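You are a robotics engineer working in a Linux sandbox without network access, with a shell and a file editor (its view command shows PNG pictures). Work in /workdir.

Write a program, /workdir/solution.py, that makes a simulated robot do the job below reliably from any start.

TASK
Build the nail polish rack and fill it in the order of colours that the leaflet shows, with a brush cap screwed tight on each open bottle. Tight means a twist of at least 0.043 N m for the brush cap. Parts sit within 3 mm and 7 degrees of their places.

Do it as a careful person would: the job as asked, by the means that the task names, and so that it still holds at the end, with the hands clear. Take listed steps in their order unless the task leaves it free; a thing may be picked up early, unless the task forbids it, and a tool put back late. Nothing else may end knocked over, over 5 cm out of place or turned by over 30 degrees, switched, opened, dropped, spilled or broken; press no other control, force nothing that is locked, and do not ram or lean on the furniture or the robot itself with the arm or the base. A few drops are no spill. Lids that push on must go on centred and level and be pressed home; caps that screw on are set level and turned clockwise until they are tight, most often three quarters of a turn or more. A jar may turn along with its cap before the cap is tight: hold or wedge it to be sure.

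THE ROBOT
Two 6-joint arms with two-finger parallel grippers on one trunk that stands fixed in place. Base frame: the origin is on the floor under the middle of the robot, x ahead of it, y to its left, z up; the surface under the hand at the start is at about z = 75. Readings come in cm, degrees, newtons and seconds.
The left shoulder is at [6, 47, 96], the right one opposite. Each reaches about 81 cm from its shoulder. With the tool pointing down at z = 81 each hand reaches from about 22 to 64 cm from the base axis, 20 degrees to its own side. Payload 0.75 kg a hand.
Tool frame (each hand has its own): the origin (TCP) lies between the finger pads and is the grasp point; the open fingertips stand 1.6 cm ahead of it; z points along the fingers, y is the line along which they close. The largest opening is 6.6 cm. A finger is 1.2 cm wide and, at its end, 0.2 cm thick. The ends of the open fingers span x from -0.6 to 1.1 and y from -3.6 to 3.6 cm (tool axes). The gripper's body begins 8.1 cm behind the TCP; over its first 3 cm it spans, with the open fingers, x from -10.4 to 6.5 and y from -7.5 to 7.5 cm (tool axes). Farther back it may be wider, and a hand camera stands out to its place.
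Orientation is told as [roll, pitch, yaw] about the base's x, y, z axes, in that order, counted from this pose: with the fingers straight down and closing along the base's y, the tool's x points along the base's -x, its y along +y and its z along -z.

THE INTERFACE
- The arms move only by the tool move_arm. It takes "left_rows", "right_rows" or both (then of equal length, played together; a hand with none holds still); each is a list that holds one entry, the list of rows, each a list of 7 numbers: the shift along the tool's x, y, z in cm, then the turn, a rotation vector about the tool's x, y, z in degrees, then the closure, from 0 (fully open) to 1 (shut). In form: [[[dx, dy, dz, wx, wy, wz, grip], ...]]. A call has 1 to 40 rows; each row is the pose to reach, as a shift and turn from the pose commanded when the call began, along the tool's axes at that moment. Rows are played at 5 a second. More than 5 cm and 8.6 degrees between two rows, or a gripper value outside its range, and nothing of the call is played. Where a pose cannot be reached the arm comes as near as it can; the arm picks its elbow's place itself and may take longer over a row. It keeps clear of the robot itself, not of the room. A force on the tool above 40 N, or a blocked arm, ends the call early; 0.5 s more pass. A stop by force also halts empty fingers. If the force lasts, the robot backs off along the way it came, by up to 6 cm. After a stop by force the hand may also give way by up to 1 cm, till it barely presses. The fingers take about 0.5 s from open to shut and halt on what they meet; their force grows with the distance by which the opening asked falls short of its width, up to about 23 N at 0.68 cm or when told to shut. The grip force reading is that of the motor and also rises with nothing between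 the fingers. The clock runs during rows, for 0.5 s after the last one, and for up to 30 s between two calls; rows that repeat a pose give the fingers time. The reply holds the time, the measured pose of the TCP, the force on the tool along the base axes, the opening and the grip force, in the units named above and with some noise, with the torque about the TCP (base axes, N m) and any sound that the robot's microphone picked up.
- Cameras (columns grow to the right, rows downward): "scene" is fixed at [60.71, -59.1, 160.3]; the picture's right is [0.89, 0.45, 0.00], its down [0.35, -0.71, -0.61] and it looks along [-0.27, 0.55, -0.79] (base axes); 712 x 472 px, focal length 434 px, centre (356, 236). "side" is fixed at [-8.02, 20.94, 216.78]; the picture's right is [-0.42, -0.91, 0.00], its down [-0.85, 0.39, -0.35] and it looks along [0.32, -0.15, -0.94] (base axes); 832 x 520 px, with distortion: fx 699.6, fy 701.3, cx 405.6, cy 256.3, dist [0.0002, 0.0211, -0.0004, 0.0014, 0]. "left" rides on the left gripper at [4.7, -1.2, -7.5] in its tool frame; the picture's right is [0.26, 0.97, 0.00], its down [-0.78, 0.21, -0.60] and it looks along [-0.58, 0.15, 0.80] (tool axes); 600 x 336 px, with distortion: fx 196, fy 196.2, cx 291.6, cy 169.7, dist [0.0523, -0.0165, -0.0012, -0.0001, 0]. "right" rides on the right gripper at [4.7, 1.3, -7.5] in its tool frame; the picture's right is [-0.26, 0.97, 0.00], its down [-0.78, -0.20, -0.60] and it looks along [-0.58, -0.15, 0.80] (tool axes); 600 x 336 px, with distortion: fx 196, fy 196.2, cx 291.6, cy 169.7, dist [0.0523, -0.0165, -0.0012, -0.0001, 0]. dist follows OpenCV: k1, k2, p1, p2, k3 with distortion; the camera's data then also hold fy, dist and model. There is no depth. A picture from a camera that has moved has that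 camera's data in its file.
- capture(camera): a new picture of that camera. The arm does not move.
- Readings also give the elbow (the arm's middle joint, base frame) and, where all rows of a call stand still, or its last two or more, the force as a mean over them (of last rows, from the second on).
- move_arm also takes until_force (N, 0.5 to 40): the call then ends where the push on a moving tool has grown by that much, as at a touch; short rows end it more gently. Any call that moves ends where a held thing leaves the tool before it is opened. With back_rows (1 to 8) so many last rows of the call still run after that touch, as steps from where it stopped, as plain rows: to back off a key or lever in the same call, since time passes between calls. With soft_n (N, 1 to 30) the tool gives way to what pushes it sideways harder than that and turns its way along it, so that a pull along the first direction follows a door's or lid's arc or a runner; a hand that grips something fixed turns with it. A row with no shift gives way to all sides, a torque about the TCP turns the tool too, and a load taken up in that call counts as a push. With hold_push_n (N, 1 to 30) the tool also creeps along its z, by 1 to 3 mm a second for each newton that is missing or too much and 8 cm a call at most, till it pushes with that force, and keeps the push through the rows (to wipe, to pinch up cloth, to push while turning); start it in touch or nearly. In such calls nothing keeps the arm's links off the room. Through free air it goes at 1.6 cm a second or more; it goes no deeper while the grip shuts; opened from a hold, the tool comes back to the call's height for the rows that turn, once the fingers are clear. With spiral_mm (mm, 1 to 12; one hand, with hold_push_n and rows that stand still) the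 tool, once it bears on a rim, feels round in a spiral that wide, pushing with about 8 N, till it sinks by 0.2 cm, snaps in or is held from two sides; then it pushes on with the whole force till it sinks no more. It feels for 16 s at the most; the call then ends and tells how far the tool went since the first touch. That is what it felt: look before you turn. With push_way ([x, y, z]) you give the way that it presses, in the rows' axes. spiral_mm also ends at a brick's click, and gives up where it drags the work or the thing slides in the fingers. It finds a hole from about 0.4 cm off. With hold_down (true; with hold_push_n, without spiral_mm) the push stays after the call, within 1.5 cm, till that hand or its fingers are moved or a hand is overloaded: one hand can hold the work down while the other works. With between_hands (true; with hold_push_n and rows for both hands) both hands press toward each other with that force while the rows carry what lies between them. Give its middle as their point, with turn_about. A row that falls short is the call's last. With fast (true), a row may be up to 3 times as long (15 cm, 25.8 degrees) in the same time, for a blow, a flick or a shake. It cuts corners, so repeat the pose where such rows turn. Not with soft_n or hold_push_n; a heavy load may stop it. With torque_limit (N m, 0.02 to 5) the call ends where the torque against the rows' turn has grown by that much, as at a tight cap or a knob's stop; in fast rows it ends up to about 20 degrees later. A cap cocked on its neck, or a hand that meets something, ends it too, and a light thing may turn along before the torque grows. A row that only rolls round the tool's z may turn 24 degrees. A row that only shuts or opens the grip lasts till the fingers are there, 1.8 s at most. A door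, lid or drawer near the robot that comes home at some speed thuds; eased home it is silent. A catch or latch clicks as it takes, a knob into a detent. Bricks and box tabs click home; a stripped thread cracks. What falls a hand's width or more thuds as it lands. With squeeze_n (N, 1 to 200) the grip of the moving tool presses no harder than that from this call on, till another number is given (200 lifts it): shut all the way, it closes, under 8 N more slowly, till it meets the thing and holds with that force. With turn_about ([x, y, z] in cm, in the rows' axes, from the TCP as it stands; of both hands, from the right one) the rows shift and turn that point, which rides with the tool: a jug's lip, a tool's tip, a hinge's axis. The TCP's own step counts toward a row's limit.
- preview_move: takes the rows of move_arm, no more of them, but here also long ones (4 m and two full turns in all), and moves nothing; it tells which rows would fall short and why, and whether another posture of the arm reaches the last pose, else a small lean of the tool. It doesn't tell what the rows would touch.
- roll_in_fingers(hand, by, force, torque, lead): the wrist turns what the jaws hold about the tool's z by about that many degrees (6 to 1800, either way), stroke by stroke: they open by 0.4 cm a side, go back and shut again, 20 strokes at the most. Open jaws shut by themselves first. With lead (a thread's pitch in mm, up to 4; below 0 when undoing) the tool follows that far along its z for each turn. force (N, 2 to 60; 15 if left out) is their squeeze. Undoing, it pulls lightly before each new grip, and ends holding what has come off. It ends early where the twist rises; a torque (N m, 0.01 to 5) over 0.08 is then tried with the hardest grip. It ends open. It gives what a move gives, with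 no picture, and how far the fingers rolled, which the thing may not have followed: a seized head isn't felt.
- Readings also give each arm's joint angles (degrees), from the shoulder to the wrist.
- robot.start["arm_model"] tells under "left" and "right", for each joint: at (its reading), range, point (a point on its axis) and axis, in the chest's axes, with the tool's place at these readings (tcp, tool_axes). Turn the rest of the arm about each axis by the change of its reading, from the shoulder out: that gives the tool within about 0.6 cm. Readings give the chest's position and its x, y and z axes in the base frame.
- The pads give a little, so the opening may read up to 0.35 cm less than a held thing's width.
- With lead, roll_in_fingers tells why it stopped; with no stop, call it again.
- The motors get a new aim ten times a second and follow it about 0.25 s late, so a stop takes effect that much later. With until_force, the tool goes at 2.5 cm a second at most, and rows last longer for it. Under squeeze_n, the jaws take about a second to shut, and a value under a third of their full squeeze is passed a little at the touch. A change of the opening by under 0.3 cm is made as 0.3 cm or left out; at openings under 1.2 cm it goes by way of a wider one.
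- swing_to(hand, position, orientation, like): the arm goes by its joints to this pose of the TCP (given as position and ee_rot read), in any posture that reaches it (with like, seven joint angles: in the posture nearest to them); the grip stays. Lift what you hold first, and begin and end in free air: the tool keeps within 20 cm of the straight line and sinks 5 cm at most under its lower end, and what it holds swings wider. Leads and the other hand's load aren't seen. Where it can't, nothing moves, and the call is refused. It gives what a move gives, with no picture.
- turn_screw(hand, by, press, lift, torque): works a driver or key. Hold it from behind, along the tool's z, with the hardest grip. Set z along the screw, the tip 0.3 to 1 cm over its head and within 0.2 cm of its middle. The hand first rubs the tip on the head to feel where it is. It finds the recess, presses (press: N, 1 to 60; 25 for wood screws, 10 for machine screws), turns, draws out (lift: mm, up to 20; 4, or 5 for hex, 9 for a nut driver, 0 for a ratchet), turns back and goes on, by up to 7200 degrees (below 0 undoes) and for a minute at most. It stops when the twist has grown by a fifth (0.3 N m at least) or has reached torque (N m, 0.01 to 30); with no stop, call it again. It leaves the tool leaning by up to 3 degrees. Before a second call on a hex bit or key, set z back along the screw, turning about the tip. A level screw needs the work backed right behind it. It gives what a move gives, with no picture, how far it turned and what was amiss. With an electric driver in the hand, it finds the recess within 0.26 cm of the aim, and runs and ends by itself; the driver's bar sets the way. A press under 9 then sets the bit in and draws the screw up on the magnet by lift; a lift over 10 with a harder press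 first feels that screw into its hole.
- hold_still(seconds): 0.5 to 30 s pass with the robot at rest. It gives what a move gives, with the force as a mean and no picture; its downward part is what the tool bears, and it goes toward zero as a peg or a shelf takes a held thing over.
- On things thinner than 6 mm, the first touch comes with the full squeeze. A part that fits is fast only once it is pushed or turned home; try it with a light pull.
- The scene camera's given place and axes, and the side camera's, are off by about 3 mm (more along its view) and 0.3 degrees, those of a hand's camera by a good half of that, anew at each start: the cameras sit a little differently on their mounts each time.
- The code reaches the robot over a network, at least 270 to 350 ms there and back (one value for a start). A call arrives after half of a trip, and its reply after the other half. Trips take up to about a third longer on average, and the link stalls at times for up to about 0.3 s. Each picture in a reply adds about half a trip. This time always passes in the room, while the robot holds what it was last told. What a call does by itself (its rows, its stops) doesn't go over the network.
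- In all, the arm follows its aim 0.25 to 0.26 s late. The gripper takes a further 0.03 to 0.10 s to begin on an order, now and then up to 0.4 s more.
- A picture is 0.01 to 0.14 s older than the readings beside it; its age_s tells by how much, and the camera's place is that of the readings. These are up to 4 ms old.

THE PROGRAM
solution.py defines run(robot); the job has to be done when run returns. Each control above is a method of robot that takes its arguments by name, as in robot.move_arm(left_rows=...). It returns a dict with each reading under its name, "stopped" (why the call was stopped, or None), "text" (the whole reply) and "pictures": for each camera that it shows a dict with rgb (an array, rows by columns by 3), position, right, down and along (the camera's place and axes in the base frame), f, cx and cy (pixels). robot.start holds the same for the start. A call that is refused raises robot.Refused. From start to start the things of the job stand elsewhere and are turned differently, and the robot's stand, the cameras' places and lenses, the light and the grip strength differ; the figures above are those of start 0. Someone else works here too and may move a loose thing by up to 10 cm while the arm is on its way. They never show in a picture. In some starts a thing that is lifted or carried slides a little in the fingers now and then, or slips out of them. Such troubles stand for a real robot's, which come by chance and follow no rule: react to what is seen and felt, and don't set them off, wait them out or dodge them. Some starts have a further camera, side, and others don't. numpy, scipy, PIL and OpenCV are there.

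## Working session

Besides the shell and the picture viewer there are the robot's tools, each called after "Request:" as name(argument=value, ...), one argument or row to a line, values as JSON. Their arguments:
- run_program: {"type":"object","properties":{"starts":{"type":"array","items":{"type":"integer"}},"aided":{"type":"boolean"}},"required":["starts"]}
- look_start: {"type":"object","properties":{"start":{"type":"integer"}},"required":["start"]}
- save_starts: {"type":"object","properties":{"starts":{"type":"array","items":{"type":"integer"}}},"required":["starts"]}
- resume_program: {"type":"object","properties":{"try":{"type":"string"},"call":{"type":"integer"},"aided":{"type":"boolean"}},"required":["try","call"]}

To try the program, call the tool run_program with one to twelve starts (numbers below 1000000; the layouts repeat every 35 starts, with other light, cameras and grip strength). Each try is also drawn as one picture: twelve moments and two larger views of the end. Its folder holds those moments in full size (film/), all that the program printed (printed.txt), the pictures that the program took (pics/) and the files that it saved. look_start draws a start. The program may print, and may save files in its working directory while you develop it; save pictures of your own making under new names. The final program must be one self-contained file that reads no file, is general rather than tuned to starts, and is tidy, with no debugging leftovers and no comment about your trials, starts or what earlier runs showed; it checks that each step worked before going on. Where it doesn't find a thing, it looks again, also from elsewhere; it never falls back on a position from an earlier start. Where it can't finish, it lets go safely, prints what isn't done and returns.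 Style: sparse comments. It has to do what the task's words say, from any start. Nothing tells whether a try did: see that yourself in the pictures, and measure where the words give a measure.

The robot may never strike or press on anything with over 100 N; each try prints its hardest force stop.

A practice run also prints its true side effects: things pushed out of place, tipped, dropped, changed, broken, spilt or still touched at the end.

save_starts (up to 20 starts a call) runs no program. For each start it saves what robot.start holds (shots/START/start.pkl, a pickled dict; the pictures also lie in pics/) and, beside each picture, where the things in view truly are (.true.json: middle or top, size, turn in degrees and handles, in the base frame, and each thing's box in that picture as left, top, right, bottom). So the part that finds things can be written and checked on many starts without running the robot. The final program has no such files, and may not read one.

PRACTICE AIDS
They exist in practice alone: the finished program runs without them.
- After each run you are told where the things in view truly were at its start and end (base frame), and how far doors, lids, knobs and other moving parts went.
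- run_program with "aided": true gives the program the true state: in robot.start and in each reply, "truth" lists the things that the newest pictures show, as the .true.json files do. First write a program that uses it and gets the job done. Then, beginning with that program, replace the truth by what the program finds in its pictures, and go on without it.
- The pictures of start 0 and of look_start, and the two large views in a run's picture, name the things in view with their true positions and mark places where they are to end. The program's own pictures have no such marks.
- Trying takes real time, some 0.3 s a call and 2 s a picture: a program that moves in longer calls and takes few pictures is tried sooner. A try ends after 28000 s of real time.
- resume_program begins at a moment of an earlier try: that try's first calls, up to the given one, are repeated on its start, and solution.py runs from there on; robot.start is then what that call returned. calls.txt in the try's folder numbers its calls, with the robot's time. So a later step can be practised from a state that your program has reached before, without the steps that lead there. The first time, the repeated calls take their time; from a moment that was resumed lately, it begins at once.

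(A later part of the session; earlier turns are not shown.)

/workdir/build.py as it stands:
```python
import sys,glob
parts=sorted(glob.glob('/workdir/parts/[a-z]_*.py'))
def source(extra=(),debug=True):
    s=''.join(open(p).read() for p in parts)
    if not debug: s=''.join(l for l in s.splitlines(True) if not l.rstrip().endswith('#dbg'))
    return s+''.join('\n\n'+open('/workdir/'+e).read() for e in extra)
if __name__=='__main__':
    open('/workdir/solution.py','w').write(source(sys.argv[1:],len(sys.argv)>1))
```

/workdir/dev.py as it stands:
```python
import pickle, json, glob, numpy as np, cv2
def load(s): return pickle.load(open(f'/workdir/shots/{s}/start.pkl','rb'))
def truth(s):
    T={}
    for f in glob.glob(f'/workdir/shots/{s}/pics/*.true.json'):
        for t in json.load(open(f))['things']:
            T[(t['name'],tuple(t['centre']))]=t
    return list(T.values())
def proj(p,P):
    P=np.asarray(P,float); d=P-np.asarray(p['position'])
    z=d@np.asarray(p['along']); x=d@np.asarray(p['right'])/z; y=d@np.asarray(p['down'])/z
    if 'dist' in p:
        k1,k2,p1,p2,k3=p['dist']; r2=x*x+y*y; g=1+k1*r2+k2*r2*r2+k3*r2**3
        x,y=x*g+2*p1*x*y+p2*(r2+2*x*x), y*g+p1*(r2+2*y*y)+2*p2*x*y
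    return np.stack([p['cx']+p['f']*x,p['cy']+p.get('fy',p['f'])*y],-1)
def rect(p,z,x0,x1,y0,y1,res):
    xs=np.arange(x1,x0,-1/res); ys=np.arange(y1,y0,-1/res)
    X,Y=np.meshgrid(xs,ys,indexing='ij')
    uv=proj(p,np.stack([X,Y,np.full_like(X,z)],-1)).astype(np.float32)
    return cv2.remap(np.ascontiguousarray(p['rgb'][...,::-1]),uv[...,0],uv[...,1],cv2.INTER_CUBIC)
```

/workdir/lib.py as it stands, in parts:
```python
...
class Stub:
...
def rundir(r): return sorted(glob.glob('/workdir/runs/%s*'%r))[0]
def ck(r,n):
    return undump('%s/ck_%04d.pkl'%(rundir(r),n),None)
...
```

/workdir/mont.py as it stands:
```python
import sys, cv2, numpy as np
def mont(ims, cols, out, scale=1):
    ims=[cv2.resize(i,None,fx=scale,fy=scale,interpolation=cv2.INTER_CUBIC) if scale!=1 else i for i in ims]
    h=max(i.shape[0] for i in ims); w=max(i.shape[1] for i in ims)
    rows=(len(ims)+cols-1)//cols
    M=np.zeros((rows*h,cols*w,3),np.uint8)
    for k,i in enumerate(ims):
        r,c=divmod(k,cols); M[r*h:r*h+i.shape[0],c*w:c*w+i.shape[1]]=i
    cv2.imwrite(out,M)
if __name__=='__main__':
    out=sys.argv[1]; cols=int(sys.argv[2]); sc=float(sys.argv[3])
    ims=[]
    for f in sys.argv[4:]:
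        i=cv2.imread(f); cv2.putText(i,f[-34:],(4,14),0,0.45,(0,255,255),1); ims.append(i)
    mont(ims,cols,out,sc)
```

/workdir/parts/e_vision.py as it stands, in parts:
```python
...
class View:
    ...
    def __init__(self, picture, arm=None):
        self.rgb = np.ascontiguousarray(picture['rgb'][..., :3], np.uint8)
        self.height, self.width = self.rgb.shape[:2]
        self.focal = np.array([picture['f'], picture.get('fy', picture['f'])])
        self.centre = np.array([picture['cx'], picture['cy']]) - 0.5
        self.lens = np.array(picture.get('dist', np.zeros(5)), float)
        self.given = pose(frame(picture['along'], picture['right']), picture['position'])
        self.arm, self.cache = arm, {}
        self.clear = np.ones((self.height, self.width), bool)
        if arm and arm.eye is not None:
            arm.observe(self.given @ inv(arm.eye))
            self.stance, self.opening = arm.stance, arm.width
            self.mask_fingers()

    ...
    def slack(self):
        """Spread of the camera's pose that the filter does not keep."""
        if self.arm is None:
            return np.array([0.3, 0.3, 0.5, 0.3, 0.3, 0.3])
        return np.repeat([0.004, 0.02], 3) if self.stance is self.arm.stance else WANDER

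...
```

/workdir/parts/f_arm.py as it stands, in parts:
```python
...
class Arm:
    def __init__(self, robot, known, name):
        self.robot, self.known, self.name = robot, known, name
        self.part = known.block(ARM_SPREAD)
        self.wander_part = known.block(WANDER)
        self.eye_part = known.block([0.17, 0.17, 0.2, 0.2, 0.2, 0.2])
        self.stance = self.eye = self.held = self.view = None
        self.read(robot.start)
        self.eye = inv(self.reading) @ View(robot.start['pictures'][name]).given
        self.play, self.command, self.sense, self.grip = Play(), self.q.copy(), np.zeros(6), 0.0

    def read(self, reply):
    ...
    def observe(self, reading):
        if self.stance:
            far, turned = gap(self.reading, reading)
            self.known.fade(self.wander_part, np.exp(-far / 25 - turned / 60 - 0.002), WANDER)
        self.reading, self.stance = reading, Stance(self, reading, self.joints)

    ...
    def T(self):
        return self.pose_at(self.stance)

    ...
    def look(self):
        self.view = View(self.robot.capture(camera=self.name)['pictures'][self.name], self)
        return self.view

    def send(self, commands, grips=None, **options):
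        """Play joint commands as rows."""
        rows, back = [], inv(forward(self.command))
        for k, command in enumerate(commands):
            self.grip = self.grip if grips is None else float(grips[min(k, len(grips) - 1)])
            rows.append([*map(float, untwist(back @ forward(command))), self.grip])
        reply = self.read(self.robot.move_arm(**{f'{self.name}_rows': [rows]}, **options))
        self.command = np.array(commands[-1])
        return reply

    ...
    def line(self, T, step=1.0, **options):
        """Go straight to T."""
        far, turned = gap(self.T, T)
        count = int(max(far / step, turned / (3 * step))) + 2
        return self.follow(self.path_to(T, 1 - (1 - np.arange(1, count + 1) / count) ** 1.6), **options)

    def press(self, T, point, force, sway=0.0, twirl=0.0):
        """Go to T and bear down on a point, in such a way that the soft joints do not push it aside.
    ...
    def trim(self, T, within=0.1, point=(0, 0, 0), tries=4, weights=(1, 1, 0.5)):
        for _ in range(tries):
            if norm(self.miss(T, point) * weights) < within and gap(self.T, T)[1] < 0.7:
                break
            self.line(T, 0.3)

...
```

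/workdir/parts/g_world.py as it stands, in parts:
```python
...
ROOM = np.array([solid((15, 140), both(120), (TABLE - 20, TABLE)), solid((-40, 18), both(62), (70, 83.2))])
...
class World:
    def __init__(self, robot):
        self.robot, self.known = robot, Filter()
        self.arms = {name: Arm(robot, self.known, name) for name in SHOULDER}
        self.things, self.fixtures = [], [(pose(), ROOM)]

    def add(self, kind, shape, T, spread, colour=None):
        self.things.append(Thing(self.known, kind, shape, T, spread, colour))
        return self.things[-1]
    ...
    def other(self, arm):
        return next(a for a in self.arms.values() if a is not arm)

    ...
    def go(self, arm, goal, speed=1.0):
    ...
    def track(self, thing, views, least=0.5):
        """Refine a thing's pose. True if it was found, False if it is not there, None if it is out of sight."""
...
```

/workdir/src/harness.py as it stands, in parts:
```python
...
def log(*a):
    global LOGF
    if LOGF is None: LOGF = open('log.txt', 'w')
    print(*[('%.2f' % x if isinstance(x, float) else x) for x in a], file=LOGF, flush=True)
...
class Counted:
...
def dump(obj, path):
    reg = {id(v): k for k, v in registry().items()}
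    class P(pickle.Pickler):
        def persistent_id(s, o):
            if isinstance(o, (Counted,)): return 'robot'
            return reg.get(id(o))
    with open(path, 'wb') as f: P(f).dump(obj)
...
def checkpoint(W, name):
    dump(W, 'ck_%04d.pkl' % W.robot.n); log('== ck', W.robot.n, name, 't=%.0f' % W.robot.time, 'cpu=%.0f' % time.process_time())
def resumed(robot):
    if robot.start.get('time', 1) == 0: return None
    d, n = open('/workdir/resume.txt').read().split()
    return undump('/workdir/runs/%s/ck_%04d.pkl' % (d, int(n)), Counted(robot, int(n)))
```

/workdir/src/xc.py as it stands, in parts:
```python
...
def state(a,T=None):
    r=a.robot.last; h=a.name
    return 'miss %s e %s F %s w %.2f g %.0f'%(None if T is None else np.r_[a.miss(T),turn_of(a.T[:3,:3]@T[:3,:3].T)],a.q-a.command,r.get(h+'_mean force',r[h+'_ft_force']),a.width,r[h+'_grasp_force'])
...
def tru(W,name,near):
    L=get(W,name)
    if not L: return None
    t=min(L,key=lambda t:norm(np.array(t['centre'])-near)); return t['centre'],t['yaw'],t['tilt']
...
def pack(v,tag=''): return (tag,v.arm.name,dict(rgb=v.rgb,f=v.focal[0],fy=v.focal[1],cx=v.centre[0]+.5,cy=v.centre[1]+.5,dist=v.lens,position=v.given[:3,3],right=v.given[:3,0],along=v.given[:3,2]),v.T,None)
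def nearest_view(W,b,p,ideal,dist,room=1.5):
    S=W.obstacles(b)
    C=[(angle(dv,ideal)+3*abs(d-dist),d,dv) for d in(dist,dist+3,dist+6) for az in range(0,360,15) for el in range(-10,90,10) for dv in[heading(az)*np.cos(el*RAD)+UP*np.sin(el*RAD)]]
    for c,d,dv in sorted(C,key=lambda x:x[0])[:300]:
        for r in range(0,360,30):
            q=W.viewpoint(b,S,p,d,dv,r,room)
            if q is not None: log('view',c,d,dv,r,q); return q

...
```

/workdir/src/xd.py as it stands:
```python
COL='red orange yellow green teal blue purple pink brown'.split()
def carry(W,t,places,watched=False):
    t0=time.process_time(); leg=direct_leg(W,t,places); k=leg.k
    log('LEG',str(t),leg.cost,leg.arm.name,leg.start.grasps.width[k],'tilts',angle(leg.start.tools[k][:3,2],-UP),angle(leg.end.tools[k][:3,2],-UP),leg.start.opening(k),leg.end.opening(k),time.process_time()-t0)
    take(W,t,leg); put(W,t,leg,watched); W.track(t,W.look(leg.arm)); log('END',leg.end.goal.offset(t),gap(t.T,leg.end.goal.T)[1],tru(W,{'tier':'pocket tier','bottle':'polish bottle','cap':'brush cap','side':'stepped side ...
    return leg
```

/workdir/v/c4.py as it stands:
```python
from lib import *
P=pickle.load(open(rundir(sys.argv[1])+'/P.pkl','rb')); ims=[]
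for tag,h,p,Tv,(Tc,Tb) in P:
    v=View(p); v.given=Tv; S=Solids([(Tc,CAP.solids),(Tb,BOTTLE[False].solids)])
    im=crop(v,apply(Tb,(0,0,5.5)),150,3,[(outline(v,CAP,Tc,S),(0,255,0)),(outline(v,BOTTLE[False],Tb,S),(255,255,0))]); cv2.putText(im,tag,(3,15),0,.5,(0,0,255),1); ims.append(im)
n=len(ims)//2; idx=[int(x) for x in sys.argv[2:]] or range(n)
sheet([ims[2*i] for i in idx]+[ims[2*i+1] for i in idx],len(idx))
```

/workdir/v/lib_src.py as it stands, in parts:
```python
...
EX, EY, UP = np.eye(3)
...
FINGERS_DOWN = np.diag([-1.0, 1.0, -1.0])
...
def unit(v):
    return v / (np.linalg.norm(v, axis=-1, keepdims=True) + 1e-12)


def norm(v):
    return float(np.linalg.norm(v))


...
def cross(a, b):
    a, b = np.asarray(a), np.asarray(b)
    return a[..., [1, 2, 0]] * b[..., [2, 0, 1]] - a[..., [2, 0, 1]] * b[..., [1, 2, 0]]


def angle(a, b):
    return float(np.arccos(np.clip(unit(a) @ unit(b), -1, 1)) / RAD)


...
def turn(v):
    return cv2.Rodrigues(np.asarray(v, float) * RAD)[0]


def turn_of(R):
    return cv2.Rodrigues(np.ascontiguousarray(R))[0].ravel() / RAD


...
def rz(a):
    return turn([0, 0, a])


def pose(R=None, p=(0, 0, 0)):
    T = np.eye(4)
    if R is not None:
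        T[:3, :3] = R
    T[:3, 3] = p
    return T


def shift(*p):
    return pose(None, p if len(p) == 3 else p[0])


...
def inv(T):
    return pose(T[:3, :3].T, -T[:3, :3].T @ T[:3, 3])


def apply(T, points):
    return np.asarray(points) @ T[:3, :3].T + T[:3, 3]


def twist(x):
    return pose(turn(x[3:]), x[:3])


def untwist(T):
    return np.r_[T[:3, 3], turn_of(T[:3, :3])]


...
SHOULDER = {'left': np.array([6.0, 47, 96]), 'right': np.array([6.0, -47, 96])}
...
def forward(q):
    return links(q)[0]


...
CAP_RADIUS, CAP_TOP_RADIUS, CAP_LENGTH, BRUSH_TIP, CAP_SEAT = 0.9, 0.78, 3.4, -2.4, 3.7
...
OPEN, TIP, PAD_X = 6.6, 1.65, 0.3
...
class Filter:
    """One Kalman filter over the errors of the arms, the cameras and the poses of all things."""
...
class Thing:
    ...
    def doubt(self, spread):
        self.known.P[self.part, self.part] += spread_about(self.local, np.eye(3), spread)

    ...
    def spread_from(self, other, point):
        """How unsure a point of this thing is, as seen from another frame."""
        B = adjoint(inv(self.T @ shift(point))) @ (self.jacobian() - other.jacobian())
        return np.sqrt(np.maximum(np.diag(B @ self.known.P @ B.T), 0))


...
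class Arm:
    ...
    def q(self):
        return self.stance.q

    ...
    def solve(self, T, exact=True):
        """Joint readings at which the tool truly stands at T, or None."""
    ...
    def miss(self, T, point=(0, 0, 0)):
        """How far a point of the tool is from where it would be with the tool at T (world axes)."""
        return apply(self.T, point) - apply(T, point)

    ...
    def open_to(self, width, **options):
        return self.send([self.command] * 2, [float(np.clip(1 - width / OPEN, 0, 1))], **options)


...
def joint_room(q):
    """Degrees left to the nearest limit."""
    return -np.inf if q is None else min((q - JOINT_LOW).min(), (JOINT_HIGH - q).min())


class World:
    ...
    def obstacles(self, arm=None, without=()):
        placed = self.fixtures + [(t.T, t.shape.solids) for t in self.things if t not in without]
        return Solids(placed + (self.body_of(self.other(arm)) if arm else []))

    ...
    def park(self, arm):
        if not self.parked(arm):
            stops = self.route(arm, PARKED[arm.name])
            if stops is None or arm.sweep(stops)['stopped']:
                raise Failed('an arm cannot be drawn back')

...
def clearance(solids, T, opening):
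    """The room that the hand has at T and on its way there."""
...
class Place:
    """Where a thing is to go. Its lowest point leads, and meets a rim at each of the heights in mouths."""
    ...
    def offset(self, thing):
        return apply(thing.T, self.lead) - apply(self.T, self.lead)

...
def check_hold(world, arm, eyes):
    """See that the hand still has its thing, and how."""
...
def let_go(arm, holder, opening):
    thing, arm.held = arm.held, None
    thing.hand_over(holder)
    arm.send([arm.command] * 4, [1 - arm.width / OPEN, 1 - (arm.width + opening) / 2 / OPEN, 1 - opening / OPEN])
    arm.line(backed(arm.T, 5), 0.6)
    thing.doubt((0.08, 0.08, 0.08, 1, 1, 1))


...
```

Request:
run_program(
  starts=[0],
)

```text
start 0: the program ran to its end; ended at 266 s after 148 calls; force stops 0; side effects: none; picture: runs/028_start0/film.png
truly, at the start (base frame, cm): polish rack base middle [45.8, 4.4, 75.7], turned -94.0 degrees; stepped side middle [36.7, 26.3, 80.1], turned -89.0 degrees; stepped side middle [51.9, 26.5, 80.1], turned -89.0 degrees; pocket tier middle [32.2, 46.2, 76.4], turned -100.0 degrees; pocket tier middle [43.6, 41.4, 76.4], turned -89.0 degrees; pocket tier middle [61.9, 42.1, 76.3], turned 9.0 degrees; polish bottle middle [64.7, -28.7, 76.3], turned -128.0 degrees; polish bottle middle [32.4, -16.6, 79.1], turned -138.0 degrees; polish bottle middle [29.7, -27.0, 79.1], turned -17.0 degrees; polish bottle middle [48.7, -10.7, 79.1], turned 122.0 degrees; polish bottle middle [39.3, -14.2, 78.0], turned 162.0 degrees; polish bottle middle [34.9, -34.3, 79.1], turned 93.0 degrees; polish bottle middle [42.3, -38.0, 78.0], turned 32.0 degrees; polish bottle middle [51.6, -26.6, 78.0], turned -70.0 degrees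; polish bottle middle [44.8, -23.2, 78.0], turned -4.0 degrees; brush cap middle [57.3, -4.9, 75.9], turned 126.0 degrees
truly, at the end (base frame, cm): polish rack base middle [45.8, 4.4, 75.7], turned -94.0 degrees; stepped side middle [36.7, 26.3, 80.1], turned -89.0 degrees; stepped side middle [51.9, 26.5, 80.1], turned -89.0 degrees; pocket tier middle [32.2, 46.2, 76.4], turned -100.0 degrees; pocket tier middle [43.6, 41.4, 76.4], turned -89.0 degrees; pocket tier middle [61.9, 42.1, 76.3], turned 9.0 degrees; polish bottle middle [64.7, -28.7, 76.3], turned -128.0 degrees; polish bottle middle [32.4, -16.6, 79.1], turned -138.0 degrees; polish bottle middle [29.7, -27.0, 79.1], turned -17.0 degrees; polish bottle middle [48.7, -10.7, 79.1], turned 122.0 degrees; polish bottle middle [39.3, -14.2, 78.0], turned 162.0 degrees; polish bottle middle [34.9, -34.3, 79.1], turned 93.0 degrees; polish bottle middle [42.3, -38.0, 78.0], turned 32.0 degrees; polish bottle middle [51.6, -26.6, 78.0], turned -70.0 degrees; polish bottle middle [44.8, -23.2, 78.0], turned -4.0 degrees; brush cap middle [57.3, -4.9, 75.9], turned 126.0 degrees
```

```bash
cd /workdir && cat > v/d1.py <<'E'
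from lib import *
D=pickle.load(open(rundir('028')+'/D.pkl','rb'))
for d in D:
    if isinstance(d[1],str): eye=d[2]; print(d[0],untwist(eye)); continue
    h,R,j,G=d; F=shift(SHOULDER[h])@forward(j); P=G@inv(eye)
    w=lambda A,B:np.r_[A[:3,3]-B[:3,3],turn_of(A[:3,:3]@B[:3,:3].T)]
    print(np.round(R[:3,3]),'pic-read',w(P,R),'read-fk',w(R,F)[:3],'pic-fk',w(P,F)[:3])
E
python3 v/d1.py
```

```text
left [  4.71  -1.26  -7.53 -31.2  -24.    72.43]
[ 42.  24. 136.] pic-read [ 0.03  0.02 -0.01  0.03 -0.05 -0.11] read-fk [-0.02 -0.01 -0.01] pic-fk [ 0.01  0.01 -0.01]
[ 42.  24. 135.] pic-read [ 0.   -0.01 -0.    0.08 -0.06 -0.04] read-fk [ 0.05  0.01 -0.  ] pic-fk [ 0.05  0.01 -0.  ]
[ 40.  25. 133.] pic-read [ 0.02  0.01 -0.03  0.1  -0.03 -0.05] read-fk [-0.02  0.    0.03] pic-fk [-0.    0.01  0.  ]
[ 37.  26. 144.] pic-read [ 0.04  0.01 -0.06  0.1  -0.09 -0.  ] read-fk [-0.02 -0.02  0.02] pic-fk [ 0.03 -0.   -0.04]
[ 46.  17. 100.] pic-read [ 0.02  0.01 -0.03  0.09 -0.09 -0.06] read-fk [ 0.01 -0.03 -0.01] pic-fk [ 0.02 -0.02 -0.05]
[ 47.  16. 103.] pic-read [ 0.03  0.01  0.02  0.1  -0.07 -0.05] read-fk [-0.02 -0.05  0.  ] pic-fk [ 0.01 -0.04  0.02]
[ 48.  14. 101.] pic-read [ 0.05 -0.   -0.01  0.09 -0.09 -0.02] read-fk [-0.    0.   -0.01] pic-fk [ 0.05 -0.   -0.02]
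[ 48.  18. 114.] pic-read [ 0.04 -0.01  0.04  0.09 -0.08 -0.02] read-fk [ 0.01  0.02 -0.02] pic-fk [0.05 0.01 0.02]
[ 31.  63. 104.] pic-read [ 0.01  0.02 -0.01 -0.   -0.05 -0.08] read-fk [ 0.02 -0.04  0.01] pic-fk [ 0.03 -0.01  0.  ]
[ 28.  64. 106.] pic-read [ 0.02  0.03  0.02 -0.03 -0.05 -0.06] read-fk [0.   0.01 0.02] pic-fk [0.02 0.05 0.03]
[ 28.  64. 104.] pic-read [ 0.05  0.01 -0.02  0.   -0.04 -0.02] read-fk [ 0.01 -0.02 -0.01] pic-fk [ 0.06 -0.01 -0.03]
[ 35.  62. 101.] pic-read [ 0.04  0.02 -0.   -0.02 -0.05 -0.03] read-fk [ 0.01 -0.03 -0.01] pic-fk [ 0.05 -0.01 -0.01]
[ 33.  25. 134.] pic-read [-0.01 -0.04  0.01 -0.05 -0.09 -0.06] read-fk [-0.    0.05 -0.02] pic-fk [-0.01  0.01 -0.01]
[ 32.  24. 136.] pic-read [-0.02  0.01 -0.01 -0.02 -0.09 -0.05] read-fk [ 0.04 -0.01 -0.04] pic-fk [ 0.02  0.   -0.05]
[ 32.  25. 136.] pic-read [-0.03 -0.03 -0.01 -0.   -0.13 -0.16] read-fk [0.03 0.01 0.02] pic-fk [ 0.   -0.02  0.01]
[ 33.  32. 147.] pic-read [ 0.03  0.02 -0.03  0.09 -0.05 -0.04] read-fk [-0.   -0.03  0.03] pic-fk [ 0.03 -0.01 -0.  ]
[ 40.  44. 130.] pic-read [ 0.03  0.02 -0.    0.04 -0.04  0.03] read-fk [-0.01 -0.01  0.04] pic-fk [0.03 0.01 0.04]
[ 40.  45. 130.] pic-read [ 0.03  0.01 -0.    0.09 -0.   -0.06] read-fk [-0.01 -0.03  0.01] pic-fk [ 0.02 -0.02  0.  ]
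[ 39.  47. 131.] pic-read [ 0.01 -0.03 -0.02  0.07  0.02 -0.02] read-fk [ 0.04 -0.   -0.01] pic-fk [ 0.05 -0.03 -0.03]
[ 34.  53. 141.] pic-read [-0.01  0.02 -0.01 -0.03 -0.08 -0.05] read-fk [ 0.01 -0.04 -0.01] pic-fk [ 0.01 -0.02 -0.02]
[ 22.  31. 126.] pic-read [ 0.03  0.02 -0.03  0.08 -0.05 -0.06] read-fk [-0.   -0.    0.02] pic-fk [ 0.03  0.01 -0.02]
[ 22.  33. 124.] pic-read [ 0.04  0.03 -0.01  0.08 -0.05 -0.06] read-fk [ 0.02 -0.   -0.01] pic-fk [ 0.06  0.02 -0.03]
[ 23.  36. 122.] pic-read [ 0.03  0.03  0.    0.   -0.05  0.  ] read-fk [-0.02 -0.05  0.01] pic-fk [ 0.   -0.02  0.01]
[ 26.  33. 123.] pic-read [ 0.04  0.01 -0.    0.01 -0.06 -0.02] read-fk [ 0.01 -0.02  0.01] pic-fk [ 0.05 -0.01  0.01]
right [  4.64   1.32  -7.54 -25.75 -33.41 100.81]
[ 41. -44. 104.] pic-read [ 0.13 -0.02  0.02  0.   -0.04 -0.07] read-fk [-0.03 -0.01 -0.01] pic-fk [ 0.1  -0.03  0.02]
[ 41. -48. 104.] pic-read [ 0.12 -0.02  0.01 -0.01 -0.01 -0.04] read-fk [-0.01  0.02  0.04] pic-fk [0.11 0.01 0.05]
[ 42. -50. 105.] pic-read [ 0.12 -0.03  0.03 -0.02 -0.06 -0.03] read-fk [ 0.01  0.04 -0.02] pic-fk [0.13 0.01 0.01]
[ 44. -44. 101.] pic-read [ 0.02 -0.06 -0.04 -0.04  0.01 -0.08] read-fk [ 0.04  0.05 -0.01] pic-fk [ 0.05 -0.   -0.06]
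[ 33.   1. 107.] pic-read [ 0.02  0.16  0.07  0.09 -0.09 -0.02] read-fk [ 0.01 -0.03  0.02] pic-fk [0.03 0.13 0.1 ]
[ 36.   2. 106.] pic-read [-0.02  0.13  0.08  0.13 -0.03 -0.  ] read-fk [ 0.02 -0.   -0.02] pic-fk [0.   0.12 0.06]
[ 42.  -2. 103.] pic-read [-0.02  0.14  0.03  0.05 -0.1  -0.03] read-fk [-0.   -0.01  0.02] pic-fk [-0.02  0.13  0.06]
[ 44.  -0. 116.] pic-read [ 0.03  0.15  0.07  0.12 -0.13 -0.01] read-fk [-0.01 -0.04  0.01] pic-fk [0.02 0.11 0.08]
[ 36. -14. 138.] pic-read [ 0.1   0.04 -0.05 -0.04 -0.04 -0.  ] read-fk [-0.01  0.04 -0.01] pic-fk [ 0.09  0.08 -0.06]
[ 36. -14. 138.] pic-read [ 0.12  0.05 -0.1  -0.06 -0.06 -0.06] read-fk [-0.05  0.    0.05] pic-fk [ 0.07  0.05 -0.05]
[ 38. -15. 139.] pic-read [ 0.09  0.06 -0.07  0.02 -0.06 -0.02] read-fk [-0.07  0.04 -0.01] pic-fk [ 0.02  0.1  -0.08]
[ 42. -20. 141.] pic-read [ 0.06  0.09 -0.09 -0.   -0.06 -0.03] read-fk [ 0.   -0.04  0.06] pic-fk [ 0.06  0.05 -0.03]
[ 28. -16. 146.] pic-read [-0.04  0.14  0.03  0.05 -0.07  0.08] read-fk [ 0.05  0.01 -0.05] pic-fk [ 0.01  0.15 -0.02]
[ 29. -17. 146.] pic-read [-0.02  0.11  0.06  0.07 -0.1   0.06] read-fk [-0.01 -0.03  0.04] pic-fk [-0.03  0.08  0.1 ]
[ 30. -18. 147.] pic-read [-0.02  0.13  0.1   0.11 -0.12 -0.06] read-fk [ 0.01 -0.02 -0.01] pic-fk [-0.01  0.11  0.09]
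[ 24. -15. 148.] pic-read [-0.04  0.12  0.07  0.06 -0.06  0.07] read-fk [-0.02  0.02 -0.03] pic-fk [-0.06  0.14  0.03]
[ 47. -54. 136.] pic-read [ 0.14  0.06  0.09 -0.05 -0.05 -0.09] read-fk [ 0.02 -0.01 -0.  ] pic-fk [0.16 0.06 0.08]
[ 47. -54. 137.] pic-read [ 0.14  0.05  0.14 -0.05 -0.13 -0.07] read-fk [ 0.01 -0.   -0.05] pic-fk [0.15 0.05 0.09]
[ 46. -55. 137.] pic-read [ 0.11  0.09  0.09  0.01 -0.12 -0.03] read-fk [ 0.02  0.03 -0.01] pic-fk [0.14 0.11 0.08]
[ 35. -70. 148.] pic-read [ 0.07  0.07  0.13 -0.04 -0.04 -0.  ] read-fk [ 0.01  0.01 -0.  ] pic-fk [0.08 0.08 0.13]
[ 32. -29. 117.] pic-read [ 0.09 -0.03 -0.06 -0.08 -0.03 -0.04] read-fk [-0.   -0.    0.03] pic-fk [ 0.09 -0.03 -0.03]
[ 27. -28. 118.] pic-read [ 0.08  0.   -0.04 -0.01 -0.08  0.01] read-fk [ 0.01  0.01 -0.03] pic-fk [ 0.09  0.01 -0.06]
[ 31. -27. 120.] pic-read [ 0.09  0.03 -0.08 -0.01 -0.04 -0.01] read-fk [-0.01  0.01  0.01] pic-fk [ 0.09  0.04 -0.07]
[ 31. -27. 118.] pic-read [ 0.18  0.1   0.03  0.01 -0.08 -0.13] read-fk [-0.    0.01  0.02] pic-fk [0.18 0.1  0.05]
```

```bash
cd /workdir && cat > v/d2.py <<'E'
from lib import *
from scipy.optimize import least_squares
D=pickle.load(open(rundir('028')+'/D.pkl','rb')); W=ck('020',326)
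for h in('left','right'):
    eye=[d[2] for d in D if d[0]==h and isinstance(d[1],str)][0]; P=[(d[1],d[3]) for d in D if d[0]==h and not isinstance(d[1],str)]
    def res(x):
        o=[]
        for R,G in P:
            C=R@eye@twist(x[6:]); o.append(np.r_[C[:3,3]+x[:3]-G[:3,3],.3*turn_of(turn(x[3:6])@C[:3,:3]@G[:3,:3].T)])
        return np.ravel(o)
    r=least_squares(res,np.zeros(12)); np.set_printoptions(precision=3)
    print(h,'world',r.x[:6],'eye corr',r.x[6:],'rms',r.fun.reshape(-1,6).std(0)/(1,1,1,.3,.3,.3)); print('   eye',untwist(eye@twist(r.x[6:])))
    a=W.arms[h]; print('   filter',W.known.x[a.eye_part],np.sqrt(np.diag(W.known.P)[a.eye_part]),untwist(a.eye@twist(W.known.x[a.eye_part])))
for s in range(8):
    st=load(s); k=Filter(); print(s,[untwist(Arm(Stub(st),k,h).eye) for h in('left','right')])
E
python3 v/d2.py
```

```text
left world [ 0.022  0.008 -0.018  0.033 -0.055 -0.046] eye corr [ 0.013  0.009 -0.011  0.048 -0.012 -0.002] rms [0.018 0.018 0.017 0.03  0.025 0.03 ]
   eye [  4.713  -1.247  -7.545 -31.155 -23.978  72.442]
   filter [ 0.052  0.017  0.382  0.21  -0.058 -0.173] [0.021 0.015 0.009 0.096 0.116 0.055] [  4.49   -1.147  -7.235 -30.944 -23.95   72.317]
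right world [ 0.058  0.066  0.019  0.039 -0.054 -0.044] eye corr [-0.094 -0.041 -0.025  0.062 -0.016 -0.039] rms [0.013 0.016 0.018 0.027 0.025 0.033]
   eye [  4.71    1.245  -7.533 -25.674 -33.372 100.795]
   filter [-0.163 -0.149 -0.425  0.038 -0.19   0.177] [0.024 0.017 0.009 0.101 0.123 0.056] [  5.042   1.262  -7.79  -25.62  -33.487 101.05 ]
0 [array([  4.71 ,  -1.259,  -7.531, -31.204, -23.999,  72.433]), array([  4.639,   1.324,  -7.538, -25.745, -33.411, 100.813])]
1 [array([  4.743,  -1.266,  -7.535, -31.135, -23.959,  72.368]), array([  4.812,   1.214,  -7.547, -25.669, -33.373, 100.732])]
2 [array([  4.713,  -1.296,  -7.516, -31.088, -23.949,  72.382]), array([  4.604,   1.195,  -7.572, -25.588, -33.366, 100.665])]
3 [array([  4.703,  -1.259,  -7.533, -31.066, -24.077,  72.563]), array([  4.636,   1.204,  -7.565, -25.583, -33.406, 100.832])]
4 [array([  4.693,  -1.243,  -7.527, -31.133, -24.042,  72.392]), array([  4.68 ,   1.29 ,  -7.566, -25.72 , -33.433, 100.677])]
5 [array([  4.653,  -1.266,  -7.526, -31.186, -23.939,  72.357]), array([  4.654,   1.258,  -7.56 , -25.676, -33.42 , 100.774])]
6 [array([  4.72 ,  -1.253,  -7.525, -31.163, -23.913,  72.475]), array([  4.824,   1.232,  -7.563, -25.632, -33.252, 100.893])]
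7 [array([  4.74 ,  -1.236,  -7.543, -31.186, -24.041,  72.482]), array([  4.683,   1.307,  -7.557, -25.759, -33.349, 100.778])]
```

```bash
cd /workdir && python3 - <<'E'
s=open('parts/e_vision.py').read()
s=s.replace("""        if arm and arm.eye is not None:
            arm.observe(self.given @ inv(arm.eye))
""","""        if arm:
""").replace("np.repeat([0.004, 0.02], 3) if self.stance","np.repeat([0.018, 0.035], 3) if self.stance")
open('parts/e_vision.py','w').write(s)
s=open('parts/f_arm.py').read()
s=s.replace("""        reply = self.read(self.robot.move_arm(**{f'{self.name}_rows': [rows]}, **options))
""","""        reply = self.robot.move_arm(**{f'{self.name}_rows': [rows]}, **options)
        self.read(reply)
        self.other.read(reply)
""").replace("self.stance = self.eye = self.held = self.view = None","self.stance = self.held = self.view = self.other = None")
open('parts/f_arm.py','w').write(s)
s=open('parts/g_world.py').read()
s=s.replace("""        self.things, self.fixtures = [], [(pose(), ROOM)]
""","""        self.things, self.fixtures = [], [(pose(), ROOM)]
        left, right = self.arms.values()
        left.other, right.other = right, left
""")
open('parts/g_world.py','w').write(s)
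E
cat > src/x5.py <<'E'
def run(robot):
    W=resumed(robot); base=W.base; by=lambda c:[t for t in W.things if t.colour==c][0]; cap=W.cap
    for a in W.arms.values():
        a.other=W.other(a); c=dict(left=(.022,.008,-.018),right=(.058,.066,.019))[a.name]; e=dict(left=(.013,.009,-.011,.048,-.012,0),right=(-.094,-.041,-.025,.062,-.016,-.039))[a.name]
        W.known.x[a.part][:3]+=c; W.known.x[a.part][18:]+=untwist(a.eye@twist(np.array(e))@inv(a.eye)); a.read(W.robot.hold_still(seconds=.5))
    h,k,L,op=W.leg; a=W.arms[h]; b=W.other(a); bot=by('pink'); place=Place(bot,L,(0,0,BRUSH_TIP))
    tool=lambda z:shift(0,0,z)@place.T@inv(cap.local)
    W.go(a,tool(5.5)); check_hold(W,a,[a])
    a.line(tool(4.3),.5); bot.doubt((.1,.1,.05,1,1,1)); p=apply(bot.T,(0,0,5.2))
    d=unit((a.view.T[:3,3]-p)*(1,1,0)); s=cross(UP,d); s*=np.sign(s[0])
    W.go(b,nearest_view(W,b,p,s+.5*UP,13,2.5)); P=[]
    def obs(tag):
        cap.doubt((0.03, 0.005, 0.03, 0.1, 0.6, 0.1)); V=W.look(a,b); W.track(bot,V); W.track(cap,V); P.extend((tag,v.arm.name,pack(v)[2],v.T,(cap.T,bot.T)) for v in V)
        log(tag,place.offset(cap),'tilt',angle(cap.T[:3,2],UP),cap.spread_from(bot,(0,0,BRUSH_TIP)),state(a),tru(W,'brush cap',cap.at)); pickle.dump(P,open('P.pkl','wb'))
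    obs('hover'); lead=lambda:apply(cap.local,(0,0,BRUSH_TIP))
    for i in range(6):
        a.line(tool(3.9),.3); log('  moved',place.offset(cap),a.q,a.sense); obs('near')
        if norm(place.offset(cap)[:2])<.09: break
    checkpoint(W,'near')
    a.line(tool(3),.3,free=False); obs('brush in')
    if place.offset(cap)[2]>3.25: return
    a.line(tool(1.4),.3); a.trim(tool(1.4),.06,apply(cap.local,(0,0,0)),weights=(1,1,.3)); obs('mouth'); checkpoint(W,'mouth')
    for z,f,sw in((.8,0,0),(.6,1,.15),(.3,1,.15),(0,1,0)):
        a.press(tool(z),cap.at,f,sw); obs('press %.1f'%z)
    checkpoint(W,'pressed')
    let_go(a,bot,op[1]); obs('free'); checkpoint(W,'free')
E
echo "022_start0 446" > resume.txt; python3 build.py src/harness.py src/xc.py src/xd.py src/x5.py
```

```text
(no output)
```

Request:
resume_program(
  try="022_start0",
  call=446,
  aided=true,
)

```text
start 0: the program ran to its end; ended at 937 s after 34 calls; force stops 0; side effects: none; picture: runs/029_start0/film.png
truly, at the start (base frame, cm): polish rack base middle [45.8, 4.4, 75.7], turned -94.0 degrees; stepped side middle [36.7, 26.3, 80.1], turned -89.0 degrees; stepped side middle [51.9, 26.5, 80.1], turned -89.0 degrees; pocket tier middle [32.2, 46.2, 76.4], turned -100.0 degrees; pocket tier middle [43.6, 41.4, 76.4], turned -89.0 degrees; pocket tier middle [61.9, 42.1, 76.3], turned 9.0 degrees; polish bottle middle [64.7, -28.7, 76.3], turned -128.0 degrees; polish bottle middle [32.4, -16.6, 79.1], turned -138.0 degrees; polish bottle middle [29.7, -27.0, 79.1], turned -17.0 degrees; polish bottle middle [48.7, -10.7, 79.1], turned 122.0 degrees; polish bottle middle [39.3, -14.2, 78.0], turned 162.0 degrees; polish bottle middle [34.9, -34.3, 79.1], turned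 93.0 degrees; polish bottle middle [42.3, -38.0, 78.0], turned 32.0 degrees; polish bottle middle [51.6, -26.6, 78.0], turned -70.0 degrees; polish bottle middle [44.8, -23.2, 78.0], turned -4.0 degrees; brush cap middle [57.3, -4.9, 75.9], turned 126.0 degrees
truly, at the end (base frame, cm): polish rack base middle [34.4, 3.7, 75.7], turned -89.0 degrees; stepped side middle [35.4, 12.0, 79.9], turned -89.0 degrees; stepped side middle [35.9, -4.4, 79.9], turned -89.0 degrees; pocket tier middle [31.0, 3.7, 78.5], turned -88.0 degrees; pocket tier middle [35.7, 3.7, 81.1], turned -88.0 degrees; pocket tier middle [40.3, 4.0, 83.7], turned -88.0 degrees; polish bottle middle [64.7, -28.7, 76.3], turned -128.0 degrees; polish bottle middle [32.4, -16.6, 79.1], turned -138.0 degrees; polish bottle middle [29.7, -27.0, 79.1], turned -17.0 degrees; polish bottle middle [35.5, 8.5, 84.2], turned 92.0 degrees; polish bottle middle [35.6, 3.8, 83.1], turned 1.0 degrees; polish bottle middle [35.8, -1.1, 84.2], turned -89.0 degrees; polish bottle middle [40.2, 8.7, 85.7], turned 2.0 degrees; polish bottle middle [40.4, 4.0, 85.7], turned 92.0 degrees; polish bottle middle [40.4, -0.9, 85.7], turned 2.0 degrees; brush cap middle [40.4, 4.0, 88.1], turned -57.0 degrees
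```

```bash
cd /workdir && ./lg 029 . 220 | grep -v -E "tray|base b" | tail -60; python3 v/c4.py 029 -6 -5 -4 -2 -1
```

```text
 cap b0.6 n40 s0.74 x1 
view 37.13 19 [.75 .43 .5 ] 120 [-31.49 53.87 33.21 -37.92 99.86 145.21]
 pink bottle b3.1 n99 s0.85 x4 
 cap b0.9 n94 s0.49 x6 NO
hover [.1 .08 4.49] tilt .27 [.12 .03 .05 .49 1.52 1.6 ] F [-4.7, -4.3, 1.9] w 1.67 g 23 ([40.4, 3.8, 91.9], -54.0, 2)
 moved [.01 .12 4.06] [40.57 40.57 73.16 68.69 58.41 -103.56] [1. -1. 1. 1. -1. -1.]
 pink bottle b0.7 n102 s0.83 x1 
 cap b1.0 n93 s0.52 x12 
near [.07 .01 4.13] tilt 2.21 [.04 .02 .03 .34 .49 1.5 ] F [13.7, 10.5, -3.0] w 1.67 g 23 ([40.3, 3.8, 91.5], -55.0, 3)
== ck 457 near t=903 cpu=1
 pink bottle b0.7 n106 s0.79 x2 
 cap b0.7 n79 s0.63 x8 
brush in [.13 -.1 2.82] tilt 1.10 [.03 .02 .02 .29 .44 1.46] F [3.6, .8, 2.4] w 1.67 g 23 ([40.3, 3.8, 90.1], -56.0, 2)
 pink bottle b0.6 n90 s0.73 x0 
 cap b0.7 n69 s0.68 x2 
mouth [.03 .06 1.49] tilt 1.65 [.04 .02 .02 .28 .57 1.45] F [7.6, 6.8, -5.0] w 1.67 g 22 ([40.3, 3.9, 88.9], -56.0, 2)
== ck 464 mouth t=912 cpu=1
 pink bottle b0.6 n55 s0.69 x1 
 cap b0.7 n69 s0.68 x2 
press .8 [-.06 .01 .77] tilt 1.70 [.04 .02 .02 .29 .6 1.45] F [-6.3, -5.8, 4.7] w 1.67 g 22 ([40.2, 3.8, 88.1], -56.0, 2)
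 pink bottle b0.6 n60 s0.53 x7 
 cap b0.7 n69 s0.68 x2 
press .6 [.09 .2 .8 ] tilt 1.57 [.04 .02 .02 .29 .58 1.45] F [-2.4, -2.1, 5.8] w 1.67 g 23 ([40.3, 4.1, 88.1], -56.0, 1)
 pink bottle b0.5 n58 s0.58 x2 
 cap b0.7 n68 s0.72 x3 
press .3 [.11 .21 .76] tilt 1.89 [.04 .02 .02 .29 .58 1.45] F [8.2, 5.9, 10.3] w 1.67 g 23 ([40.3, 4.0, 88.1], -57.0, 1)
 pink bottle b0.5 n60 s0.46 x2 NO
 cap b0.7 n68 s0.72 x2 
press .0 [.09 .28 .75] tilt 2.13 [.04 .02 .02 .29 .58 1.46] F [3.7, .0, 11.2] w 1.67 g 23 ([40.3, 4.1, 88.0], -57.0, 1)
== ck 476 pressed t=928 cpu=2
 pink bottle b0.8 n73 s0.48 x3 NO
 cap b1.9 n111 s0.85 x9 
free [.06 .2 .67] tilt 1.85 [.05 .04 .03 .43 .76 1.77] F [-.2, -.7, -7.7] w 2.86 g 0 ([40.4, 4.0, 88.1], -57.0, 0)
== ck 480 free t=935 cpu=2
```

View /workdir/v/a.png

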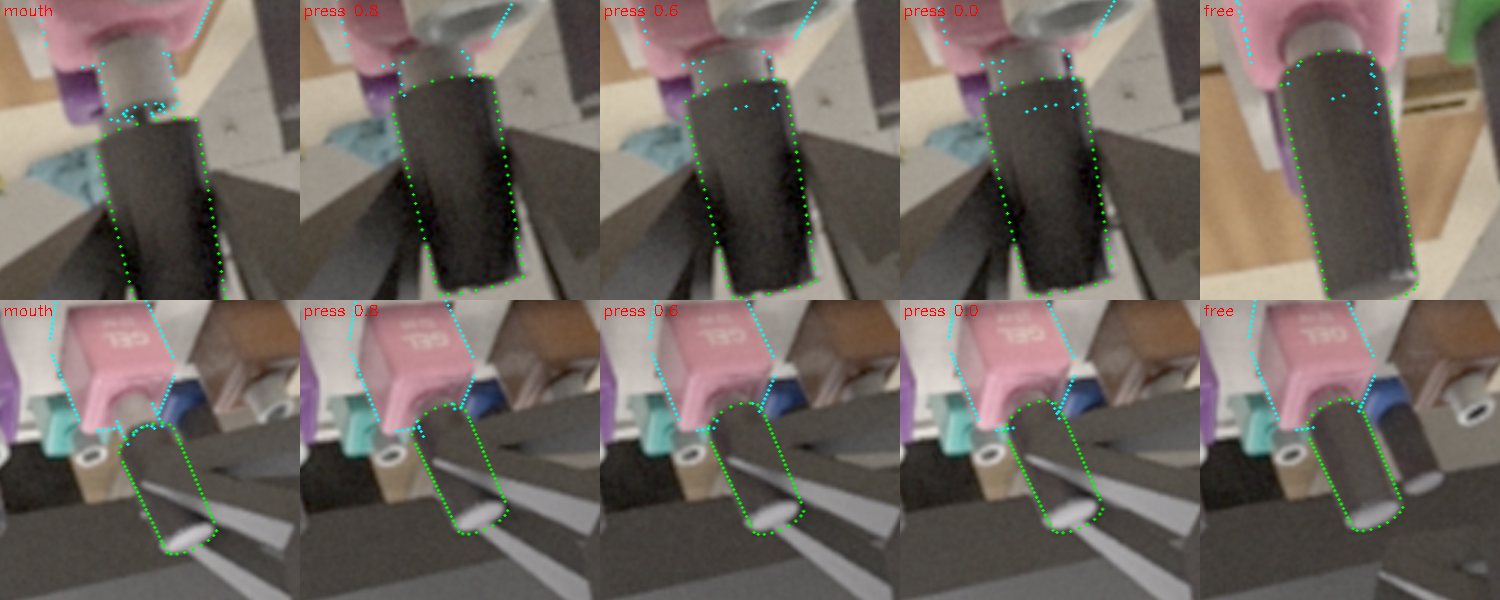

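```bash
cd /workdir && cat > src/x5.py <<'E'
def run(robot):
    W=resumed(robot); base=W.base; by=lambda c:[t for t in W.things if t.colour==c][0]; cap=W.cap; bot=by('pink')
    a=W.arms['right']; b=a.other; S=W.obstacles(without=[cap]); W.park(b)
    tool=lambda yaw,h:pose(rz(yaw)@FINGERS_DOWN,apply(cap.T,(0,0,2.1)))@shift(-PAD_X*0,0,.8-TIP-h)
    for c in W.arms.values():
        log(c.name,[(y,None if q is None else round(joint_room(q)),None if q is None else round(q[5]),round(clearance(S,tool(y,0),3),2)) for y in range(0,360,30) for q in[c.solve(tool(y,0))]])
    yaw=min(range(0,360,15),key=lambda y:abs(a.solve(tool(y,0))[5]))
    a.open_to(3.2); W.go(a,tool(yaw,5)); V=W.look(a); W.track(bot,V); W.track(cap,V)
    a.line(tool(yaw,2.8),.6); V=W.look(a); W.track(bot,V); W.track(cap,V); a.line(tool(yaw,0),.5); a.trim(tool(yaw,0),.07); log('at',a.miss(tool(yaw,0)),a.q,a.T[:3,3],state(a))
    checkpoint(W,'at cap')
    for i in range(5):
        r=W.robot.roll_in_fingers(hand=a.name,by=360,force=15,torque=.07,lead=3); a.read(r); log('rolled',a.T[:3,3],a.q,state(a),{k:v for k,v in r.items() if not k.startswith(('left','right','chest','truth','text','pict'))}); a.look(); log(tru(W,'brush cap',cap.at),tru(W,'polish bottle',bot.at+2*UP))
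E
echo "029_start0 480" > resume.txt; python3 build.py src/harness.py src/xc.py src/xd.py src/x5.py
```

```text
(no output)
```

Request:
resume_program(
  try="029_start0",
  call=480,
  aided=true,
)

```text
start 0: the program crashed; ended at 943 s after 1 calls; force stops 0; side effects: none; picture: runs/030_start0/film.png
truly, at the start (base frame, cm): polish rack base middle [45.8, 4.4, 75.7], turned -94.0 degrees; stepped side middle [36.7, 26.3, 80.1], turned -89.0 degrees; stepped side middle [51.9, 26.5, 80.1], turned -89.0 degrees; pocket tier middle [32.2, 46.2, 76.4], turned -100.0 degrees; pocket tier middle [43.6, 41.4, 76.4], turned -89.0 degrees; pocket tier middle [61.9, 42.1, 76.3], turned 9.0 degrees; polish bottle middle [64.7, -28.7, 76.3], turned -128.0 degrees; polish bottle middle [32.4, -16.6, 79.1], turned -138.0 degrees; polish bottle middle [29.7, -27.0, 79.1], turned -17.0 degrees; polish bottle middle [48.7, -10.7, 79.1], turned 122.0 degrees; polish bottle middle [39.3, -14.2, 78.0], turned 162.0 degrees; polish bottle middle [34.9, -34.3, 79.1], turned 93.0 degrees; polish bottle middle [42.3, -38.0, 78.0], turned 32.0 degrees; polish bottle middle [51.6, -26.6, 78.0], turned -70.0 degrees; polish bottle middle [44.8, -23.2, 78.0], turned -4.0 degrees; brush cap middle [57.3, -4.9, 75.9], turned 126.0 degrees
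truly, at the end (base frame, cm): polish rack base middle [34.4, 3.7, 75.7], turned -89.0 degrees; stepped side middle [35.4, 12.0, 79.9], turned -89.0 degrees; stepped side middle [35.9, -4.4, 79.9], turned -89.0 degrees; pocket tier middle [31.0, 3.7, 78.5], turned -88.0 degrees; pocket tier middle [35.7, 3.7, 81.1], turned -88.0 degrees; pocket tier middle [40.3, 4.0, 83.7], turned -88.0 degrees; polish bottle middle [64.7, -28.7, 76.3], turned -128.0 degrees; polish bottle middle [32.4, -16.6, 79.1], turned -138.0 degrees; polish bottle middle [29.7, -27.0, 79.1], turned -17.0 degrees; polish bottle middle [35.5, 8.5, 84.2], turned 92.0 degrees; polish bottle middle [35.6, 3.8, 83.1], turned 1.0 degrees; polish bottle middle [35.8, -1.1, 84.2], turned -89.0 degrees; polish bottle middle [40.2, 8.7, 85.7], turned 2.0 degrees; polish bottle middle [40.4, 4.0, 85.7], turned 92.0 degrees; polish bottle middle [40.4, -0.9, 85.7], turned 2.0 degrees; brush cap middle [40.4, 4.0, 88.1], turned -57.0 degrees
Traceback (most recent call last):
  File "solution.py", line 1717, in run
    yaw=min(range(0,360,15),key=lambda y:abs(a.solve(tool(y,0))[5]))
  File "solution.py", line 1717, in <lambda>
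    yaw=min(range(0,360,15),key=lambda y:abs(a.solve(tool(y,0))[5]))
                                             ~~~~~~~~~~~~~~~~~~^^^
TypeError: 'NoneType' object is not subscriptable
```

```bash
cd /workdir && ./lg 030 . 520 | grep -v -E "tray|base b" | tail -60
```

```text
left [(0, 24, -55, .6), (30, 24, -85, .6), (60, 24, -115, .6), (90, 23, -145, .6), (120, -7, -175, .6), (150, 13, 155, .6), (180, 24, 125, .6), (210, 23, 95, .6), (240, 23, 65, .6), (270, 24, 35, .6), (300, 24, 5, .6), (330, 24, -25, .6)]
right [(0, None, None, .6), (30, None, None, .6), (60, None, None, .6), (90, None, None, .6), (120, None, None, .6), (150, None, None, .6), (180, None, None, .6), (210, None, None, .6), (240, None, None, .6), (270, None, None, .6), (300, None, None, .6), (330, None, None, .6)]
```

```bash
cd /workdir && sed -i "s/a=W.arms\['right'\]; b=a.other/a=W.arms['left']; b=a.other/" src/x5.py && python3 build.py src/harness.py src/xc.py src/xd.py src/x5.py
```

```text
(no output)
```

Request:
resume_program(
  try="029_start0",
  call=480,
  aided=true,
)

```text
start 0: the program ran to its end; ended at 1157 s after 21 calls; force stops 0; side effects: rack cap is still touched; picture: runs/031_start0/film.png
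truly, at the start (base frame, cm): polish rack base middle [45.8, 4.4, 75.7], turned -94.0 degrees; stepped side middle [36.7, 26.3, 80.1], turned -89.0 degrees; stepped side middle [51.9, 26.5, 80.1], turned -89.0 degrees; pocket tier middle [32.2, 46.2, 76.4], turned -100.0 degrees; pocket tier middle [43.6, 41.4, 76.4], turned -89.0 degrees; pocket tier middle [61.9, 42.1, 76.3], turned 9.0 degrees; polish bottle middle [64.7, -28.7, 76.3], turned -128.0 degrees; polish bottle middle [32.4, -16.6, 79.1], turned -138.0 degrees; polish bottle middle [29.7, -27.0, 79.1], turned -17.0 degrees; polish bottle middle [48.7, -10.7, 79.1], turned 122.0 degrees; polish bottle middle [39.3, -14.2, 78.0], turned 162.0 degrees; polish bottle middle [34.9, -34.3, 79.1], turned 93.0 degrees; polish bottle middle [42.3, -38.0, 78.0], turned 32.0 degrees; polish bottle middle [51.6, -26.6, 78.0], turned -70.0 degrees; polish bottle middle [44.8, -23.2, 78.0], turned -4.0 degrees; brush cap middle [57.3, -4.9, 75.9], turned 126.0 degrees
truly, at the end (base frame, cm): polish rack base middle [34.4, 3.7, 75.7], turned -89.0 degrees; stepped side middle [35.4, 12.0, 79.9], turned -89.0 degrees; stepped side middle [35.9, -4.4, 79.9], turned -89.0 degrees; pocket tier middle [31.0, 3.7, 78.5], turned -88.0 degrees; pocket tier middle [35.7, 3.7, 81.1], turned -88.0 degrees; pocket tier middle [40.4, 4.0, 83.7], turned -89.0 degrees; polish bottle middle [64.7, -28.7, 76.3], turned -128.0 degrees; polish bottle middle [32.4, -16.6, 79.1], turned -138.0 degrees; polish bottle middle [29.7, -27.0, 79.1], turned -17.0 degrees; polish bottle middle [35.6, 8.5, 84.2], turned 92.0 degrees; polish bottle middle [35.6, 3.8, 83.1], turned 1.0 degrees; polish bottle middle [35.8, -1.1, 84.2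], turned -89.0 degrees; polish bottle middle [40.2, 8.7, 85.7], turned 1.0 degrees; polish bottle middle [40.3, 3.9, 85.8], turned 90.0 degrees; polish bottle middle [40.4, -0.9, 85.7], turned 2.0 degrees; brush cap middle [40.2, 3.9, 87.9], turned 15.0 degrees
```

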